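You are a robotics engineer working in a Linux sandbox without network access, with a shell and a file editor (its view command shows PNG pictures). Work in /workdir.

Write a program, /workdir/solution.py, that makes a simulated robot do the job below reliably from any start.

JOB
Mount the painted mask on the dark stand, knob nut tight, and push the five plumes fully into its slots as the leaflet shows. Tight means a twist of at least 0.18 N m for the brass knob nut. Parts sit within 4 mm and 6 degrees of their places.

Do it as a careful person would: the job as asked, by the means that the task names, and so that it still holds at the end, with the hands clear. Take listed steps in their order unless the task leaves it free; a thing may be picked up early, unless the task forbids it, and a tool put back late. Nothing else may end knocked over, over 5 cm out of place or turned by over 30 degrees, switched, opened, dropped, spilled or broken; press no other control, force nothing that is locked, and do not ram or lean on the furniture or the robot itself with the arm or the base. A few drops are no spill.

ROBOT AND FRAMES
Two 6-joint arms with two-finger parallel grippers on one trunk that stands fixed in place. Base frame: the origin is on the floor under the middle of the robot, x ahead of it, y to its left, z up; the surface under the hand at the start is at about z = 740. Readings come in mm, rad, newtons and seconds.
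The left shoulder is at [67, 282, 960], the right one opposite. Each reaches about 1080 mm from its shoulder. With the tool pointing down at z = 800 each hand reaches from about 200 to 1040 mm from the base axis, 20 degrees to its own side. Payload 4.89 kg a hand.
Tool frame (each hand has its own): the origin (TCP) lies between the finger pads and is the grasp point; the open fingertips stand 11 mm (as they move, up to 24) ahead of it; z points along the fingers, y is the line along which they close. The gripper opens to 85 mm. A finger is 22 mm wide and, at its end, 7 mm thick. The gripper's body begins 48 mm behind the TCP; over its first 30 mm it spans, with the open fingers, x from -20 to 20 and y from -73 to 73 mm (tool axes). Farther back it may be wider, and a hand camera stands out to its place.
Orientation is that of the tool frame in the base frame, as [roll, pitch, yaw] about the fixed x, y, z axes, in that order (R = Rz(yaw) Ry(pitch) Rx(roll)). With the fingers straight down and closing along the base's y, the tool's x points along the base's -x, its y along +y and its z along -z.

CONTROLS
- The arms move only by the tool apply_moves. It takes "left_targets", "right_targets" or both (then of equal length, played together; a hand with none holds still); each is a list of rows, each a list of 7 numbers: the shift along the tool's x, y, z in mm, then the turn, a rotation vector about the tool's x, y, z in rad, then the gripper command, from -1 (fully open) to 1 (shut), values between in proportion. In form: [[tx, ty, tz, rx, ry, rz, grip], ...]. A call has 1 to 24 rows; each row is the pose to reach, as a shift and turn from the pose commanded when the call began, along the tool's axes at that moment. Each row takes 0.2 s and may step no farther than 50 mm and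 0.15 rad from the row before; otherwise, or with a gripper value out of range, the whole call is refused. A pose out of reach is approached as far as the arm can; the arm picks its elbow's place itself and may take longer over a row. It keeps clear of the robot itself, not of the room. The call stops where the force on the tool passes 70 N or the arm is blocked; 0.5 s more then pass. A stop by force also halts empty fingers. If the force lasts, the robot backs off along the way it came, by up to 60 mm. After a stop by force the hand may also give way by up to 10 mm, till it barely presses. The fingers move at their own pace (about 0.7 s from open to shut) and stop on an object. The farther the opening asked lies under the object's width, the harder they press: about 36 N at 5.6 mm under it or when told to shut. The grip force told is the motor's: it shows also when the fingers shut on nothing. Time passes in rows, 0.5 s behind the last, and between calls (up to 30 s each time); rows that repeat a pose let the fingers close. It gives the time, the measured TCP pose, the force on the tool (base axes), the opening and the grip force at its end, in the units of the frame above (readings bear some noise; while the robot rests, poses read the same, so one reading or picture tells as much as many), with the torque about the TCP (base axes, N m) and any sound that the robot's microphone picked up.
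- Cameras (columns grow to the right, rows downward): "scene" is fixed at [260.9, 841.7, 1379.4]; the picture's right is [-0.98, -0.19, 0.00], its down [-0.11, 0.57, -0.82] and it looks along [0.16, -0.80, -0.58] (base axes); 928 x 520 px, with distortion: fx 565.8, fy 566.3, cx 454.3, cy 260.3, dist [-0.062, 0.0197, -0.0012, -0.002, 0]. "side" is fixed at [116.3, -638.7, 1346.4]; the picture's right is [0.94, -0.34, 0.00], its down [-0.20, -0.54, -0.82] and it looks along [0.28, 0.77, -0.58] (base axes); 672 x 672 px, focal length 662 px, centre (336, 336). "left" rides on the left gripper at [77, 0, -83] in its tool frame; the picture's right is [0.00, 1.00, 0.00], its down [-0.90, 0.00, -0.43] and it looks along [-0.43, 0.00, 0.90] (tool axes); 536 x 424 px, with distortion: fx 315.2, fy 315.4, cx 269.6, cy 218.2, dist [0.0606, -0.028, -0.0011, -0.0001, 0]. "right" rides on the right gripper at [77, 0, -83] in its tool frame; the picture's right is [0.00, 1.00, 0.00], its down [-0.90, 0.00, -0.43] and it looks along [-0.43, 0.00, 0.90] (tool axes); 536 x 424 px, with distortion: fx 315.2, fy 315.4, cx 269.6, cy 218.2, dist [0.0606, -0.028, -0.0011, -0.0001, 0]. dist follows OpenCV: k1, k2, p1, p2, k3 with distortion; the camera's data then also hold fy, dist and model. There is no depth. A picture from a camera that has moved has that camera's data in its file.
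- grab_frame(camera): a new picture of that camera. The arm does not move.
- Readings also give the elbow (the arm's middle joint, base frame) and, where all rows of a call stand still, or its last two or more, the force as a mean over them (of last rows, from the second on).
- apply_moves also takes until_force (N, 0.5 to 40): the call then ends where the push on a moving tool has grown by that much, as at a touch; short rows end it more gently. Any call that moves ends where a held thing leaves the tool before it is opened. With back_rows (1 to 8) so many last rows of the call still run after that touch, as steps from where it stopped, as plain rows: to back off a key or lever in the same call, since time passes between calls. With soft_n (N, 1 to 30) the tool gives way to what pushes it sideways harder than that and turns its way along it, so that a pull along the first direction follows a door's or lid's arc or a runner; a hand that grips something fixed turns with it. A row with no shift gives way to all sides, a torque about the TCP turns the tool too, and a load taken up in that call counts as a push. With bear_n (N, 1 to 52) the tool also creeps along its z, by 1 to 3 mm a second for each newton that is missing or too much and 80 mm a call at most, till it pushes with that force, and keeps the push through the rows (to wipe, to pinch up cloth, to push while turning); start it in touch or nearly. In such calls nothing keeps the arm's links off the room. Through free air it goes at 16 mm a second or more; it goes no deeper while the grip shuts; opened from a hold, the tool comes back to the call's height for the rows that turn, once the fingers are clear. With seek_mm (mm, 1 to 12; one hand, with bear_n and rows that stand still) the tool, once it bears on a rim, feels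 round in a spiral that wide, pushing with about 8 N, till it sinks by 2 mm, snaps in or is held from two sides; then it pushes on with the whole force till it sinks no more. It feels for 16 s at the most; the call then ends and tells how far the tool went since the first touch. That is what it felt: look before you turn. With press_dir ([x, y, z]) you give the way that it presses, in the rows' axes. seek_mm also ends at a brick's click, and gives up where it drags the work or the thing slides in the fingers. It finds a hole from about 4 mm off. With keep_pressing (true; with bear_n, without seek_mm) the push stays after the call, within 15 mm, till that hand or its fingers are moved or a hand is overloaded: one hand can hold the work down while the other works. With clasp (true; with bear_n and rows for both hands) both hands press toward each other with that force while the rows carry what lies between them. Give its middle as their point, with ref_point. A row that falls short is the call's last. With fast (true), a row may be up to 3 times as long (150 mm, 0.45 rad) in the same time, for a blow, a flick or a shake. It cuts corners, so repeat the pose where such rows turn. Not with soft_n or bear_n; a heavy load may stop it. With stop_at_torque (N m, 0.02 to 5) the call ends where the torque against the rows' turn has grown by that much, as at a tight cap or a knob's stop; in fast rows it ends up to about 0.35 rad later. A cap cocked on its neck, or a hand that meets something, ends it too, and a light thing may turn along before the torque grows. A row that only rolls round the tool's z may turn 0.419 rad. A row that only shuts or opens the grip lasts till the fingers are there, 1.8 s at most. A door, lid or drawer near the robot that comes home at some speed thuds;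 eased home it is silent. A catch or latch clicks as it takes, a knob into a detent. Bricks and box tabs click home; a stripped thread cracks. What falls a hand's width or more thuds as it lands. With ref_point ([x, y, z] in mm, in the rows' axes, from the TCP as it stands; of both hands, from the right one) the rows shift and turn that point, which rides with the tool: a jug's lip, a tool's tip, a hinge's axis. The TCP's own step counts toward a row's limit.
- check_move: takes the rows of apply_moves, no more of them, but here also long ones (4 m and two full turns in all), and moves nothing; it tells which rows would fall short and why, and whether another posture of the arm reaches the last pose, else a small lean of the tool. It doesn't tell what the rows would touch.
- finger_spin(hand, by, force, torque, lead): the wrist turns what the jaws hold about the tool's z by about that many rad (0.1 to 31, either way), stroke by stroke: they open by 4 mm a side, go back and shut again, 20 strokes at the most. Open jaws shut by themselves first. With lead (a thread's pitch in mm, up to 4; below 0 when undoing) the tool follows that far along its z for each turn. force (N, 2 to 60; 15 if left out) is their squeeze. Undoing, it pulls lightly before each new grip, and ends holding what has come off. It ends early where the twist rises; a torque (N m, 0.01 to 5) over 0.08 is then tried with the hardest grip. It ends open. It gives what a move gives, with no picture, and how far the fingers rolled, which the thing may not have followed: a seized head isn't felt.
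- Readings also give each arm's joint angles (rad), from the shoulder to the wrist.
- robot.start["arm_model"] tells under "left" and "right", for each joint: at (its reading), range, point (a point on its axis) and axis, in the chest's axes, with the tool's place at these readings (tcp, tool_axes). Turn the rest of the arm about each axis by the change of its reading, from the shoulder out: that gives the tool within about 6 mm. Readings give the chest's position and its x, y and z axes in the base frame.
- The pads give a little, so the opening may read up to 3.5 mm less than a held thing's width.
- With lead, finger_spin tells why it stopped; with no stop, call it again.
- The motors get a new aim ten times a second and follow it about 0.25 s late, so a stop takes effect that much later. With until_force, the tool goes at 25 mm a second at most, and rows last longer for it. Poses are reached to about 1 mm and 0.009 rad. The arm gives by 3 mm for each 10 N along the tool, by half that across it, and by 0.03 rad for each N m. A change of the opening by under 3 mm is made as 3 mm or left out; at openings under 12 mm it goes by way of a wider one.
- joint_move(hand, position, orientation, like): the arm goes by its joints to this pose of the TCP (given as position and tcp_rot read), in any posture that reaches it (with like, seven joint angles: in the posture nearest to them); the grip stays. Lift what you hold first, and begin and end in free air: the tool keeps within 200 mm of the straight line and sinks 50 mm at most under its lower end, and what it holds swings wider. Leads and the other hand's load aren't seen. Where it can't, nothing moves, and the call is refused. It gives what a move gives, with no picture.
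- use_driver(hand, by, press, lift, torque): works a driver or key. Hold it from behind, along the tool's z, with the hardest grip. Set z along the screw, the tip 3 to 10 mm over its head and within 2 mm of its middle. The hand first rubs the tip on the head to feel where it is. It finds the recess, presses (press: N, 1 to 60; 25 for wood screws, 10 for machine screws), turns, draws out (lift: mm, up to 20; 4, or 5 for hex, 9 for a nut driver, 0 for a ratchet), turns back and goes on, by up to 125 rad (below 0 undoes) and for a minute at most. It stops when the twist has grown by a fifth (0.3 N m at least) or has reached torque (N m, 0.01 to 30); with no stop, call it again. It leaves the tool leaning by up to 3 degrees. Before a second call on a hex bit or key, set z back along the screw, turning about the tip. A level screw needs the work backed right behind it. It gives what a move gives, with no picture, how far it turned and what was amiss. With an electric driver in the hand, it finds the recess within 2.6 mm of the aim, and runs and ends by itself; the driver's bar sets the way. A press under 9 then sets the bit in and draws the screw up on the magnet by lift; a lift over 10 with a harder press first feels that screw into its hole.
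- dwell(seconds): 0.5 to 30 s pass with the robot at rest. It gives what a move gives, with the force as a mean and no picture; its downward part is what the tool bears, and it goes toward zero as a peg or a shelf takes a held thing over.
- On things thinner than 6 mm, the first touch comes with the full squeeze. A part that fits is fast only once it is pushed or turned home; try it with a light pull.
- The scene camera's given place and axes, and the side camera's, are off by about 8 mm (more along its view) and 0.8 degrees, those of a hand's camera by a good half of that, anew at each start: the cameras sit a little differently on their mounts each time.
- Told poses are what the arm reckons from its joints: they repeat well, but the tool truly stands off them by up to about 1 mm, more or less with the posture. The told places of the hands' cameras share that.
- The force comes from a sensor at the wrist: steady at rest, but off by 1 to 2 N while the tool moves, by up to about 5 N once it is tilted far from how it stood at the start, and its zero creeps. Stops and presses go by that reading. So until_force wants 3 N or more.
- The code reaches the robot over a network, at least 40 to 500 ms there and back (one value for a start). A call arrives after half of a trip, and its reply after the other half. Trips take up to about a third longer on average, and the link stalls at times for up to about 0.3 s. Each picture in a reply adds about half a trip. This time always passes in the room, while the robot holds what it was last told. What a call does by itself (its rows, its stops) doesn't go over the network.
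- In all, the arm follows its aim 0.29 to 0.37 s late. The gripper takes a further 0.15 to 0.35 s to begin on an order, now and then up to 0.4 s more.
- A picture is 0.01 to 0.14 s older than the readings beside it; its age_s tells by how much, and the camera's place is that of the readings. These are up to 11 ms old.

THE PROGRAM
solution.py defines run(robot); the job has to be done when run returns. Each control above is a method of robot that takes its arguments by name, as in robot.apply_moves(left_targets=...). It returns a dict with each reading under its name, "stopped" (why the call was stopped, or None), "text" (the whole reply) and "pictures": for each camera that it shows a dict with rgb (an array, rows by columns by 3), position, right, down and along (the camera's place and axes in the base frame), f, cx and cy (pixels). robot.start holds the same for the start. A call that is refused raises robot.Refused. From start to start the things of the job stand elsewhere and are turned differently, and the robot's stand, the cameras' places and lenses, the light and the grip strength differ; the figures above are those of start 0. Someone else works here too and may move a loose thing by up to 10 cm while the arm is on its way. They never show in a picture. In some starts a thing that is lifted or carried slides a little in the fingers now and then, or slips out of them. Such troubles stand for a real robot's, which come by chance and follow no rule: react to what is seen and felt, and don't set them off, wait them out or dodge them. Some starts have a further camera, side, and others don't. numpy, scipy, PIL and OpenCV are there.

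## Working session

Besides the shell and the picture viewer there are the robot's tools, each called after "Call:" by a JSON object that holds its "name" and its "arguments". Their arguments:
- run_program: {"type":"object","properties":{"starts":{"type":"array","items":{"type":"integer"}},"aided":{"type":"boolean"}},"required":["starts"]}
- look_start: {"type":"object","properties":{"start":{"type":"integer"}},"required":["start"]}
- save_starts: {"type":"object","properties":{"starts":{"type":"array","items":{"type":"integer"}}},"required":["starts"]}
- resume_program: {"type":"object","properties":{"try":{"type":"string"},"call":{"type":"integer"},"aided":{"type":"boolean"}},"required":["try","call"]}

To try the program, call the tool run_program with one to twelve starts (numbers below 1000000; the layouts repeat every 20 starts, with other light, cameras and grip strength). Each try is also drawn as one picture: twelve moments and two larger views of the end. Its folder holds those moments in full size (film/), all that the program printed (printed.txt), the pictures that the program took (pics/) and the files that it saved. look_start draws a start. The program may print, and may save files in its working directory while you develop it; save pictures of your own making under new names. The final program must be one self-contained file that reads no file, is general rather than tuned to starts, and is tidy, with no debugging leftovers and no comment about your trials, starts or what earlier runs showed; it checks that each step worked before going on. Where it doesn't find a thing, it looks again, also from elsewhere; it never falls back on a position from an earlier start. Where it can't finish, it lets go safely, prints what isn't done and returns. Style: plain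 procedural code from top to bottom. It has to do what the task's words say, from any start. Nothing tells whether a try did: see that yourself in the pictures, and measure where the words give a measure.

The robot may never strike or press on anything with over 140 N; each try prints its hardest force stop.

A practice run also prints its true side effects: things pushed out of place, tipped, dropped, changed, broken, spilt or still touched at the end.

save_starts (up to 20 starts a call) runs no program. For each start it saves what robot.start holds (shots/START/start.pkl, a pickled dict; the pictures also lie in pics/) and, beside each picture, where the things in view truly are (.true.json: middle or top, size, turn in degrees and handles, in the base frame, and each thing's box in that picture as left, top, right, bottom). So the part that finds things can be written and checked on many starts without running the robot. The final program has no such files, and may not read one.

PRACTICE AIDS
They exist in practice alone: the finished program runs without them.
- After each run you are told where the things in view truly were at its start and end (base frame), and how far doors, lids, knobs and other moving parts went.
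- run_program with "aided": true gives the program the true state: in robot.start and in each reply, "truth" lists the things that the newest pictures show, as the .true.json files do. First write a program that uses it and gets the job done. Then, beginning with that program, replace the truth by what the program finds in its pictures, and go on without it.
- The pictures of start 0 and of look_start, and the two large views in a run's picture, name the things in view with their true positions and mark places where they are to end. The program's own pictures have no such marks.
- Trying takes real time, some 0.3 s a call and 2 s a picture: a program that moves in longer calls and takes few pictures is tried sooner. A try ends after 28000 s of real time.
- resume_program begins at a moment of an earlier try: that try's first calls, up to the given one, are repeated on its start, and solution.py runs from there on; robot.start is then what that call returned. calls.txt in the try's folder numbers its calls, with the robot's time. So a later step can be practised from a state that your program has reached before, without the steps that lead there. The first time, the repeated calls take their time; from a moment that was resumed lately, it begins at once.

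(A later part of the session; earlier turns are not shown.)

View /workdir/dev/v.png

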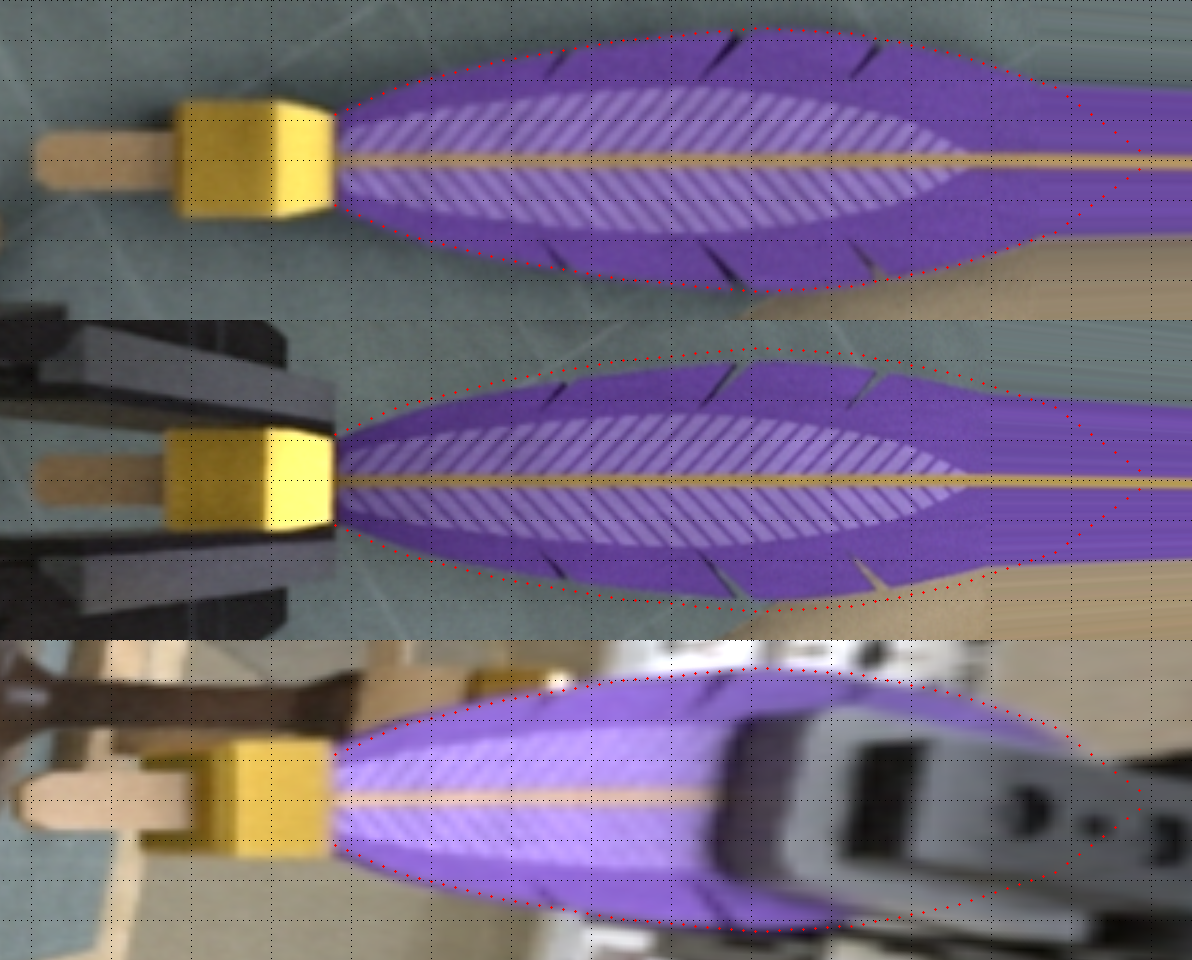

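```bash
cd /workdir && wc -l parts/*.py dev/*.py && cat parts/a_frames.py parts/b_solids.py
```

```text
   137 parts/a_frames.py
   175 parts/b_solids.py
   303 parts/c_motion.py
   140 parts/d_meshes.py
   173 parts/e_vision.py
   163 parts/f_search.py
   187 parts/g_looking.py
   330 parts/h_handling.py
   171 parts/i_steps.py
    15 dev/aid.py
    59 dev/base0.py
     5 dev/build.py
    54 dev/cal0.py
    30 dev/collect.py
     5 dev/crop.py
    61 dev/dv.py
     9 dev/ed.py
    30 dev/exp1.py
    55 dev/hook.py
    10 dev/ls_truth.py
    17 dev/mont.py
    43 dev/shape.py
     9 dev/show.py
    28 dev/t1.py
    11 dev/t10.py
    16 dev/t11.py
    14 dev/t12.py
     9 dev/t13.py
    13 dev/t14.py
    14 dev/t15.py
    12 dev/t16.py
     8 dev/t17.py
     7 dev/t18.py
     4 dev/t19.py
    28 dev/t2.py
    10 dev/t20.py
    13 dev/t21.py
    11 dev/t22.py
    10 dev/t23.py
     6 dev/t24.py
    15 dev/t25.py
    38 dev/t3.py
    19 dev/t4.py
    34 dev/t5.py
     8 dev/t6.py
    18 dev/t7.py
    12 dev/t8.py
    37 dev/t9.py
  2576 total
"""Mount the painted mask on its stand, tighten the knob nut and push in the five plumes.

Lengths are in mm and poses are 4 x 4 matrices. The file reads from top to bottom: frames,
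shapes, arm motion, vision, handling, and last the steps of the leaflet.
"""
import re

import cv2
import numpy as np
from scipy.spatial.distance import cdist
from scipy.spatial.transform import Rotation

TABLE_Z = 740.0
BOARD_Z = TABLE_Z + 9
HANDS = ("left", "right")
OTHER = {"left": "right", "right": "left"}
X, Y, Z = np.eye(3)

state = {}   # the robot, its last readings, and what each hand was told and holds
things = {}  # name -> pose in the base frame, of all that has been found


class Trouble(Exception):
    """A step did not go as planned."""


# ---------------------------------------------------------------- frames

def length(v):
    return np.linalg.norm(v, axis=-1)


def unit(v):
    return np.asarray(v, float) / (length(v)[..., None] + 1e-12)


def rows_of(*columns):
    """Stacks numbers or arrays as the last axis."""
    return np.stack(np.broadcast_arrays(*columns), -1).astype(float)


def grid(*values):
    """All combinations of the values, as one flat array for each."""
    return [a.ravel().astype(float) for a in np.meshgrid(*values, indexing="ij")]


def frame(position, axes=np.eye(3)):
    position = np.asarray(position, float)
    pose = np.zeros(np.broadcast_shapes(position.shape[:-1], axes.shape[:-2]) + (4, 4))
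    pose[..., :3, :3], pose[..., :3, 3], pose[..., 3, 3] = axes, position, 1
    return pose


def shift(x, y, z):
    return frame(rows_of(x, y, z))


def nudge(six):
    """The pose for a shift and a rotation vector."""
    six = np.asarray(six, float)
    return frame(six[..., :3], Rotation.from_rotvec(six[..., 3:]).as_matrix())


def as_six(pose):
    return np.concatenate([spot(pose), Rotation.from_matrix(pose[..., :3, :3]).as_rotvec()], -1)


def turn(axis, degrees):
    return frame([0, 0, 0], Rotation.from_rotvec(np.radians(degrees)[..., None] * axis).as_matrix())


def pointing(position, z, x):
    """The pose with this z axis, and its x axis as near to x as can be."""
    z = unit(z)
    y = unit(np.cross(z, x))
    return frame(position, rows_of(np.cross(y, z), y, z))


def spot(pose):
    return pose[..., :3, 3]


def inverse(pose):
    return np.linalg.inv(pose)


def rotate(pose, vectors):
    return vectors @ np.swapaxes(pose[..., :3, :3], -1, -2)


def apply(pose, points):
    return rotate(pose, points) + pose[..., None, :3, 3]


def angle_between(a, b):
    """The turn from one pose to another, in degrees."""
    trace = (a[..., :3, :3] * b[..., :3, :3]).sum((-1, -2))
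    return np.degrees(np.arccos(np.clip((trace - 1) / 2, -1, 1)))


def tilt(pose):
    return np.degrees(np.arccos(np.clip(pose[..., 2, 2], -1, 1)))


def heading(pose):
    return np.degrees(np.arctan2(pose[..., 1, 0], pose[..., 0, 0]))


# ---------------------------------------------------------------- what is known of the things

def kind_of(name):
    return name.split()[0]


def holder_of(name):
    return next((hand for hand in HANDS if state["held"][hand] == name), None)


def locate(name, pose):
    """Notes where a thing is. All that is joined to the mask goes with the mask."""
    things[name] = pose
    if holder_of(name):
        state["in hand"][holder_of(name)] = inverse(state["tool"][holder_of(name)]) @ pose
    if name == "mask":
        things.update({other: pose @ joint for other, joint in state["joined"].items()})


def lose(name, why):
    """Forgets where a thing is, and all that is joined to it, and breaks off the step."""
    assembly = ["mask", *state["joined"]]
    for one in assembly if name in assembly else [name]:
        state["last seen"][one] = spot(things.pop(one))
    if holder_of(name):
        state["held"][holder_of(name)] = None
    raise Trouble(f"the {name} {why}")


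# ---------------------------------------------------------------- solid shapes
# Stand, rest, holder and nut have their origin in the middle of their foot, the board in the
# middle of its top and the leaflet in the middle of its lower edge. The mask has it under its
# hub and faces -x. A plume has it where the tang leaves the ferrule, with z toward its tip and
# x across its vane.

PLUME_LENGTH = {"purple": 120.0, "pink": 108.0, "yellow": 94.0}
TANG = 20.0
FERRULE = 18.0
SLOTS = ((0, "purple"), (22, "pink"), (-22, "pink"), (44, "yellow"), (-44, "yellow"))
STAND_SEAT = 112.0
STUD_TOP = 144.0
REST_SEAT = 80.5
SHELL_END = 94.5
HUB_WIDTH = 26.0
HUB_HEIGHT = 20.0
NUT_WIDTH = 28.0
NUT_HEIGHT = 19.0
LEAFLET_LEAN = 36.0
CAMERA_MOUNT = pointing([77, 0, -83], [-0.4305, 0, 0.9026], Y)


def slot_frame(angle):
    """Where a plume that is home sits in the mask."""
    return shift(-47, 0, -20.5) @ turn(X, angle) @ shift(0, 0, 52.5) @ turn(Z, 90)


def shell_point(y, z, depth=0.0):
    """A point in the middle of the mask's curved shell, or so far behind it."""
    outward = rows_of(-np.sqrt(111.3 ** 2 - y ** 2), y, 0)
    return rows_of(46, 0, z) + outward - depth * unit(outward)


def shell_top(y):
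    return np.interp(abs(y), [0, 5, 10, 15, 20, 30, 45, 60, 70, 80, 90, SHELL_END],
                     [35.3, 29.7, 25.9, 23.2, 21.1, 19.8, 19.3, 20.4, 22.1, 24.5, 29.2, 31.9])


def shell_bottom(y):
    return np.interp(abs(y), [0, 15, 30, 50, 60, 70, 80, 87, SHELL_END],
                     [-49.4, -46.7, -52.9, -60, -57.5, -52.5, -42.9, -31.2, -27])


def vane_outline(colour):
    """Heights along a plume, and the half width of its vane there."""
    share = np.array([0, 0.08, 0.2, 0.36, 0.52, 0.64, 0.76, 0.88, 1])
    half = np.array([5.7, 9.2, 12.3, 15.0, 16.5, 15.7, 13.2, 9.2, 0])
    return FERRULE + share * (PLUME_LENGTH[colour] - FERRULE), half


def box(x, y, z, pose=np.eye(4)):
    """A box from its three spans, as its pose and half sizes."""
    spans = np.array([x, y, z], float)
    return pose @ frame(spans.mean(1)), np.ptp(spans, axis=1) / 2


def bar(a, b, across, half_across, half_thick):
    a, b = np.array(a, float), np.array(b, float)
    return pointing((a + b) / 2, b - a, across), np.array([half_across, half_thick, length(b - a) / 2])


def drum(radius, z, count=4):
    """Boxes that together fill an upright cylinder."""
    a, b = radius * np.cos(np.pi / 2 / count), radius * np.sin(np.pi / 2 / count)
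    return [box((-a, a), (-b, b), z, turn(Z, 180 * k / count)) for k in range(count)]


def placed(pose, boxes):
    return [(pose @ own, half) for own, half in boxes]


def plume_boxes(colour):
    z, half = vane_outline(colour)
    half = (half[:-1] + half[1:]) / 2
    return [box((-3.6, 3.6), (-1.6, 1.6), (-TANG, 0)), box((-7, 7), (-6, 6), (0, 14)),
            box((-6, 6), (-3, 3), (14, FERRULE))] + [
        box((-w, w), (-1.3, 1.3), (low, high)) for low, high, w in zip(z, z[1:], half)]


def mask_boxes():
    boxes = [box((-13, 13), (-13, 13), (0, HUB_HEIGHT)), box((-64, -13), (-11, 11), (0, 7)),
             box((-76, -65), (-5, 5), (-54, -25)), box((-54.5, -52), (-28, 28), (0, 20))]
    boxes += [box((-7, 7), (-5, 5), (-23, 0), slot_frame(angle)) for angle, _ in SLOTS]
    ends = np.array([4, 14, 28, 42, 56, 68, 78, 87, 94.5])
    ends = np.concatenate([-ends[::-1], ends])
    for a, b in zip(ends, ends[1:]):
        top, bottom = shell_top((a + b) / 2), shell_bottom((a + b) / 2)
        middle = (top + bottom) / 2
        boxes.append(bar(shell_point(a, middle), shell_point(b, middle), Z, top - middle - 1, 1.2))
    return boxes


SOLID = {
    "board": [box((-160, 160), (-400, 400), (-9, 0))],
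    "leaflet": [box((0, 8), (-212, 212), (0, 330), turn(Y, LEAFLET_LEAN)),
                box((60, 195), (-212, 212), (0, 80))],
    "holder": [box((-34, 34), (-115, 115), (0, 26))],
    "rest": [box((-62, 31), (-50, 50), (0, 14)), box((-5, 5), (-5, 5), (REST_SEAT, 105))]
    + drum(11, (14, REST_SEAT), 3),
    "stand": drum(62, (0, 15), 8) + drum(38, (13, 19)) + drum(10, (19, 104), 3)
    + drum(13, (104, STAND_SEAT), 3) + drum(3, (128, STUD_TOP), 2)
    + [box((-5, 5), (-5, 5), (STAND_SEAT, 128))],
    "nut": drum(14, (0, 16), 6) + drum(11.5, (16, NUT_HEIGHT)),
    "mask": mask_boxes(),
    **{colour: plume_boxes(colour) for colour in PLUME_LENGTH},
}
TABLE = box((180, 1400), (-2000, 1000), (TABLE_Z - 60, TABLE_Z))
TRUNK = [box((-150, 175), (-560, 560), (600, 810)), box((-190, 10), (-60, 60), (600, 2000))]


def fingertip(opening):
    """How far the fingertips stand ahead of the TCP."""
    return np.sqrt(57.5 ** 2 - (opening / 2 - 5.7) ** 2) - 33.05


def finger_boxes(opening):
    tip, inner = fingertip(opening), opening / 2
    boxes = []
    for side in (1, -1):
        boxes += [box((-11, 11), (side * inner, side * (inner + 7)), (tip - 37.5, tip)),
                  box((-8, 8), (side * (inner + 5), side * (inner + 12)), (tip - 40, tip - 7)),
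                  bar((0, side * (inner + 8), tip - 11), (0, side * (inner + 28), tip - 47), X, 10, 4)]
    return boxes


def body_boxes(opening):
    """The gripper behind its fingers, with the hand camera."""
    tip, inner = fingertip(opening), opening / 2
    boxes = [box((-20, 20), (-25, 25), (-62, -48)), box((-20, 20), (-40, 40), (-100, -62)),
             box((-36, 36), (-36, 36), (-205, -97)), box((-57, -30), (-18, 18), (-126, -84)),
             bar((35, 0, -120), (75, 0, -102), Y, 8, 7), box((-18, 18), (-15, 15), (-29, 1), CAMERA_MOUNT)]
    for side in (1, -1):
        knuckle, elbow = (0, side * (inner + 7.5), tip - 44.5), (0, side * (inner + 25.5), tip - 51)
        boxes += [box((-19, 19), (side * (inner + 1), side * (inner + 14)), (tip - 51, tip - 38)),
                  box((-14, 14), (side * (inner + 14), side * (inner + 32)), (tip - 58, tip - 43)),
                  bar(knuckle, (0, side * 13.2, -77.5), X, 19, 6),
                  bar(elbow, (0, side * (58 + opening / 14), -72 - opening / 4), X, 14, 8)]
    return boxes


def balls_in(boxes, corners=True):
    """Spheres (x, y, z, radius) that fill the boxes."""
    balls = []
    for pose, half in boxes:
        radius = half.min()
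        counts = np.ceil(2 * (half - radius) / max(1.4 * radius, 6)).astype(int) + 1
        inside = grid(*[np.linspace(-h, h, n) for h, n in zip(half - radius, counts)])
        balls.append(rows_of(*apply(pose, rows_of(*inside)).T, radius))
        if corners:
            balls.append(rows_of(*apply(pose, rows_of(*grid(*zip(-half, half)))).T, 0))
    return np.concatenate(balls)


def box_distance(points, half):
    outside = np.abs(points) - half
    return length(np.maximum(outside, 0)) + np.minimum(outside.max(-1), 0)


def gap(poses, balls, boxes, far=40.0):
    """For each pose, the least distance from the spheres that ride on it to the boxes."""
    least = np.full(len(poses), far)
    middle = (balls[:, :3].min(0, keepdims=True) + balls[:, :3].max(0)) / 2
    reach = (length(balls[:, :3] - middle) + balls[:, 3]).max()
    for pose, half in boxes:
        local = inverse(pose) @ poses
        near = (box_distance(apply(local, middle)[:, 0], half) - reach < least) & (least > -12)
        if near.any():
            distance = box_distance(apply(local[near], balls[:, :3]), half) - balls[:, 3]
            least[near] = np.minimum(least[near], distance.min(1))
    return least


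BALLS = {kind: balls_in(SOLID[kind]) for kind in ("mask", "nut", *PLUME_LENGTH)}
```

```bash
cd /workdir && cat parts/c_motion.py
```

```text
# ---------------------------------------------------------------- the arms

UPPER_ARM, FOREARM, ARM_OFFSET, WRIST_LINK, TOOL_LINK = 425.0, 392.0, 134.0, 100.0, 242.0
REAL_JOINTS = [0, 1, 3, 4, 5, 6]
SIDE = {"left": 1, "right": -1}
TOOL_DOWN = turn(Y, 180)
SAFE_Z = BOARD_Z + 330


def reading(hand, what):
    return np.array(state["reply"][f"{hand}_{what}"], float)


def tool_pose(hand):
    return state["tool"][hand]


def joints_now(hand):
    return reading(hand, "joint angles")[REAL_JOINTS]


def opening_now(hand):
    return float(np.clip(reading(hand, "width"), 0, 86))


def arm_layout(hand, joints):
    """For rows of joint angles: the tool's poses, and the links as (from, to, radius)."""
    side, base = SIDE[hand], state["base"][hand]
    pan, lift, bend, pitch, swing, roll = joints.T[:, :, None]
    out = np.cos(pan) * X - side * np.sin(pan) * Y
    inward = -side * np.cross(Z, out)
    elbow = base + UPPER_ARM * (np.sin(lift) * out + np.cos(lift) * Z)
    wrist = elbow + FOREARM * (np.sin(lift + bend) * out + np.cos(lift + bend) * Z)
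    dip = lift + bend - pitch
    link = np.cos(dip) * out - np.sin(dip) * Z
    along = np.cos(swing) * inward - np.sin(swing) * (np.sin(dip) * out + np.cos(dip) * Z)
    across = side * np.sin(roll) * np.cross(along, link) - np.cos(roll) * link
    corner = wrist + ARM_OFFSET * inward
    head = corner + WRIST_LINK * link
    links = [(base + 0 * out, base + 138 * inward, 68), (base + 138 * inward, elbow + 138 * inward, 58),
             (elbow + 138 * inward, elbow, 64), (elbow, wrist, 48), (wrist - 15 * inward, corner, 46),
             (corner - 20 * link, head, 46), (head - 20 * along, head + 60 * along, 46)]
    return pointing(head + TOOL_LINK * along, along, across), links


def link_balls(links):
    """Middles (pose, ball, 3) and radii of spheres along the links."""
    middles, radii = [], []
    for a, b, radius in links:
        for share in np.linspace(0, 1, int(length(b - a).max() / 45) + 2):
            middles.append(a + share * (b - a))
            radii.append(radius)
    return np.stack(middles, 1), np.array(radii, float)


def solve_joints(hand, poses):
    """Joint angles for tool poses, elbow up, and how far (rad) they stay from any limit."""
    side, along, across = SIDE[hand], poses[:, :3, 2], poses[:, :3, 0]
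    head = spot(poses) - TOOL_LINK * along - state["base"][hand]
    radius = np.maximum(length(head[:, :2]), ARM_OFFSET)
    bearing = np.arctan2(head[:, 1], head[:, 0]) + side * np.arcsin(ARM_OFFSET / radius)
    out = rows_of(np.cos(bearing), np.sin(bearing), 0)
    swing = np.arccos(np.clip(-side * (along * np.cross(Z, out)).sum(1), -1, 1))
    dip = np.arctan2(-(along * out).sum(1), -along[:, 2])
    link = np.cos(dip)[:, None] * out - np.sin(dip)[:, None] * Z
    ahead, up = ((head - WRIST_LINK * link) * out).sum(1), (head - WRIST_LINK * link)[:, 2]
    cosine = (ahead ** 2 + up ** 2 - UPPER_ARM ** 2 - FOREARM ** 2) / (2 * UPPER_ARM * FOREARM)
    bend = np.arccos(np.clip(cosine, -1, 1))
    lift = np.arctan2(ahead, up) - np.arctan2(FOREARM * np.sin(bend), UPPER_ARM + FOREARM * np.cos(bend))
    roll = np.arctan2(side * (across * np.cross(along, link)).sum(1), -(across * link).sum(1))
    joints = rows_of(-side * bearing, lift, bend, lift + bend - dip, swing, roll)
    low, high = state["range"][hand].T
    spare = np.minimum(joints - low, high - joints).min(1)
    return joints, np.min([spare, swing - 0.3, 2.75 - swing, bend - 0.35, (radius - 190) / 200], 0)


def hand_boxes(hand, pose=None):
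    opening = opening_now(hand)
    return placed(tool_pose(hand) if pose is None else pose, finger_boxes(opening) + body_boxes(opening))


def thing_boxes(names):
    return [one for name in names for one in placed(things[name], SOLID[kind_of(name)])]


def clearance(hand, joints, opening=None, ignore=(), partner=None):
    """Room (mm) left round fingers and load; the bulkier parts must leave more than that.

    The other hand counts where it is, or else in each of the partner's poses.
    """
    opening = opening_now(hand) if opening is None else opening
    load, other = state["held"][hand], OTHER[hand]
    poses, links = arm_layout(hand, joints)
    middles, radii = link_balls(links[2:])
    boxes = TRUNK + [TABLE] + thing_boxes(name for name in things if name not in (load, *ignore))
    room = np.full(len(joints), 40.0)
    bulk = np.array([[0, 0, 0, 45], [0, 0, -70, 70], [0, 0, -130, 50], [82, 0, -96, 28]], float)
    bulk_middles = apply(poses, bulk[:, :3])
    for pose in [tool_pose(other)] if partner is None else partner:
        boxes += hand_boxes(other, pose)
        theirs, their_radii = link_balls(arm_layout(other, solve_joints(other, pose[None])[0])[1])
        ours = np.concatenate([middles, bulk_middles], 1)
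        apart = (cdist(ours.reshape(-1, 3), theirs[0]) - their_radii).min(1).reshape(len(joints), -1)
        room = np.minimum(room, (apart - np.r_[radii, bulk[:, 3]]).min(1) - 20)
    upper, upper_radii = link_balls(links[:4])
    folded = length(bulk_middles[:, :, None] - upper[:, None]) - upper_radii - bulk[:, 3:]
    room = np.minimum(room, folded.min((1, 2)))
    for pose, half in boxes:
        if cdist(middles.reshape(-1, 3), spot(pose)[None]).min() < length(half) + 120:
            room = np.minimum(room, (box_distance(apply(inverse(pose), middles), half) - radii).min(1) - 12)
    room = np.minimum(room, gap(poses, balls_in(body_boxes(opening), corners=False), boxes, 46.0) - 6)
    room = np.minimum(room, gap(poses, balls_in(finger_boxes(opening)), boxes))
    if load and load not in ignore:
        room = np.minimum(room, gap(poses @ state["in hand"][hand], BALLS[kind_of(load)], boxes))
    return room


def note(reply):
    """Takes in new readings; what the hands hold rides along with them."""
    state["reply"] = reply
    for hand, name in state["held"].items():
        axes = Rotation.from_euler("xyz", reading(hand, "tcp_rot")).as_matrix()
        state["tool"][hand] = frame(reading(hand, "position"), axes)
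        if name:
            things[name] = tool_pose(hand) @ state["in hand"][hand]


def play(hand, poses, **options):
    """Moves through the poses, one a row. Tells whether the move was stopped on its way."""
    grip = float(np.clip(1 - state["opening"][hand] / 42.5, -1, 1))
    while len(poses):
        rows = as_six(inverse(state["aim"][hand]) @ poses[:24])
        rows = rows[np.cumsum(length(rows[:, 3:]) > 1.5) == 0]
        targets = [row + [grip] for row in rows.tolist()]
        note(state["robot"].apply_moves(**{f"{hand}_targets": targets}, **options))
        stopped = state["reply"]["stopped"]
        state["aim"][hand] = tool_pose(hand) if stopped or "bear_n" in options else poses[len(rows) - 1]
        if state["held"][hand] and ("left the tool" in (stopped or "") or opening_now(hand) < 0.5):
            lose(state["held"][hand], "slipped out of the fingers")
        if stopped:
            return True
        poses = poses[len(rows):]
    return False


def set_opening(hand, opening):
    if opening != state["opening"][hand]:
        state["opening"][hand] = opening
        play(hand, state["aim"][hand][None])


def straight(start, goal, step, step_degrees):
    """Poses from one to another, the first left out."""
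    count = max(length(spot(goal) - spot(start)) / step, angle_between(start, goal) / step_degrees)
    shares = np.linspace(0, 1, int(count) + 2)[1:, None]
    return start @ nudge(shares * as_six(inverse(start) @ goal))


def slide(hand, goal, force=8.0, step=20.0):
    """Goes slowly and straight. Tells whether it met that much force on the way."""
    return play(hand, straight(state["aim"][hand], goal, step, 5), until_force=force)


def swing_path(hand, start, goal):
    """Close poses along a straight line, turned as the joints would turn them; None if too far."""
    ends = solve_joints(hand, np.array([start, goal]))[0]
    count = max(length(spot(goal) - spot(start)) / 12, np.abs(ends[1] - ends[0]).sum() / 0.06)
    shares = np.linspace(0, 1, int(count) + 2)[:, None]
    poses = arm_layout(hand, ends[0] + shares * (ends[1] - ends[0]))[0]
    poses[:, :3, 3] = spot(start) + shares * (spot(goal) - spot(start))
    joints, spare = solve_joints(hand, poses)
    if spare.min() < min(0.02, spare[0] - 0.01) or np.abs(np.diff(joints, axis=0)).max() > 0.2:
        return None
    return poses


def room_at(hand, pose, **scene):
    return clearance(hand, solve_joints(hand, pose[None])[0], **scene)[0]


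def plan_route(hand, goal, margin, attempts):
    """Legs of a free way to the goal, or None."""
    start = state["aim"][hand]
    at_ends = room_at(hand, start), max(room_at(hand, goal), 0)
    random = state["random"]
    all_known = all(name in things for name in ("leaflet", "stand", "mask"))
    for attempt in range(attempts):
        high = BOARD_Z + 190 + 30 * (attempt % 8) if all_known else SAFE_Z + 10 * (attempt % 8)
        stops = [shift(0, 0, max(high - pose[2, 3], 0)) @ pose for pose in (start, goal)]
        if attempt == 0 and length(spot(goal)[:2] - spot(start)[:2]) < 40:
            stops = []
        elif attempt >= 9:
            stops = [shift(*random.normal(0, 20 + attempt, 2), 0) @ pose
                     @ shift(0, 0, -random.uniform(0, 60)) for pose in stops]
            if attempt % 3 == 0:
                stops.insert(1, frame(spot(stops[0] + stops[1]) / 2) @ TOOL_DOWN)
        stops = [start] + [pose for pose in stops if length(spot(pose - [start, goal])).min() > 15] + [goal]
        legs = [swing_path(hand, a, b) for a, b in zip(stops, stops[1:])]
        if any(leg is None for leg in legs):
            continue
        poses = np.concatenate(legs)
        steps = np.arange(len(poses))
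        needed = np.minimum(margin, np.minimum(at_ends[0] + steps, at_ends[1] + steps[::-1]) - 2)
        joints = solve_joints(hand, poses)[0]
        if all((clearance(hand, joints[part]) >= needed[part]).all() for part in (np.s_[::7], np.s_[:])):
            return legs
    return None


def thin_out(poses, step):
    """Keeps as few of the close poses as the length of a row allows, with a soft start and end."""
    kept = [0]
    for k in range(2, len(poses)):
        share = 0.55 if len(kept) == 1 or k > len(poses) - 3 else 1
        last = poses[kept[-1]]
        if length(spot(poses[k] - last)) > share * step or angle_between(last, poses[k]) > share * 7.5:
            kept.append(k - 1)
    return poses[kept[1:] + [-1]]


def is_idle(hand):
    return not state["held"][hand] and state["pressing"] != hand


def out_of_the_way(hand):
    """Where a hand will be while the other one works, as that one's partner."""
    return [parking(hand) if is_idle(hand) else tool_pose(hand)]


def travel(hand, goal, margin=14.0):
    """Goes to a pose through free air, sending the other arm aside if it is in the way."""
    other = OTHER[hand]
    may_yield = is_idle(other) and not is_parked(other)
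    crowded = may_yield and room_at(hand, goal) < min(room_at(hand, goal, partner=[]), margin)
    legs = None if crowded else plan_route(hand, goal, margin, 9 if may_yield else 150)
    if legs is None and may_yield:
        follow(other, plan_route(other, parking(other), margin, 150) or [])
        legs = plan_route(hand, goal, margin, 150)
    if legs is None:
        raise Trouble(f"the {hand} arm finds no free way")
    follow(hand, legs)


def follow(hand, legs):
    for leg in legs:
        if play(hand, thin_out(leg, 37 if state["held"][hand] else 49)):
            raise Trouble(f"the {hand} arm was stopped on its way")
        drift = as_six(inverse(state["aim"][hand]) @ tool_pose(hand))
        if length(drift[:3]) > 9 or length(drift[3:]) > 0.06:
            state["aim"][hand] = tool_pose(hand)
            raise Trouble(f"the {hand} arm fell short of its aim")
        state["aim"][hand] = state["aim"][hand] @ nudge(0.2 * drift)


def parking(hand):
    return shift(430, 540 * SIDE[hand], SAFE_Z) @ TOOL_DOWN


def is_parked(hand):
    return length(spot(tool_pose(hand) - parking(hand))) < 10


def park(hand):
    if not is_parked(hand):
        travel(hand, parking(hand))


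def joint_effort(hand, joints):
    return np.abs(joints - joints_now(hand)).max(-1)


def awkwardness(hand, tools):
    """A cost for tool poses that lean, most of all where the wrist crosses to the other arm's side."""
    return ((180 - tilt(tools)) / 55) ** 2 - SIDE[hand] * spot(tools @ shift(0, 0, -TOOL_LINK))[..., 1] / 400


def easiest(hand, goals, cost, margin, **scene):
    """The index of the cheapest goal in reach with so much room round it, or None."""
    joints, spare = solve_joints(hand, goals)
    order = np.argsort(cost + 0.25 * joint_effort(hand, joints))
    order = order[spare[order] > 0.08]
    for batch in np.array_split(order, len(order) // 24 + 1) if len(order) else []:
        free = clearance(hand, joints[batch], **scene) >= margin
        if free.any():
            return batch[free.argmax()]
    return None


def wake_up(robot):
    things.clear()
    model, chest = robot.start["arm_model"], np.array(robot.start["chest position"])
    state.update({
        "robot": robot, "random": np.random.default_rng(0), "setbacks": 0,
        "base": {hand: chest + model[hand]["point"][0] for hand in HANDS},
        "range": {hand: np.array(model[hand]["range"])[REAL_JOINTS] for hand in HANDS},
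        "tool": {}, "opening": dict.fromkeys(HANDS, 85), "held": dict.fromkeys(HANDS), "in hand": {},
        "grip": {}, "pressing": None, "joined": {}, "last seen": {},
        "camera": {hand: {"mount": CAMERA_MOUNT, "told": [], "gain": np.ones(3)} for hand in HANDS},
    })
    note(robot.start)
    state["aim"] = dict(state["tool"])
```

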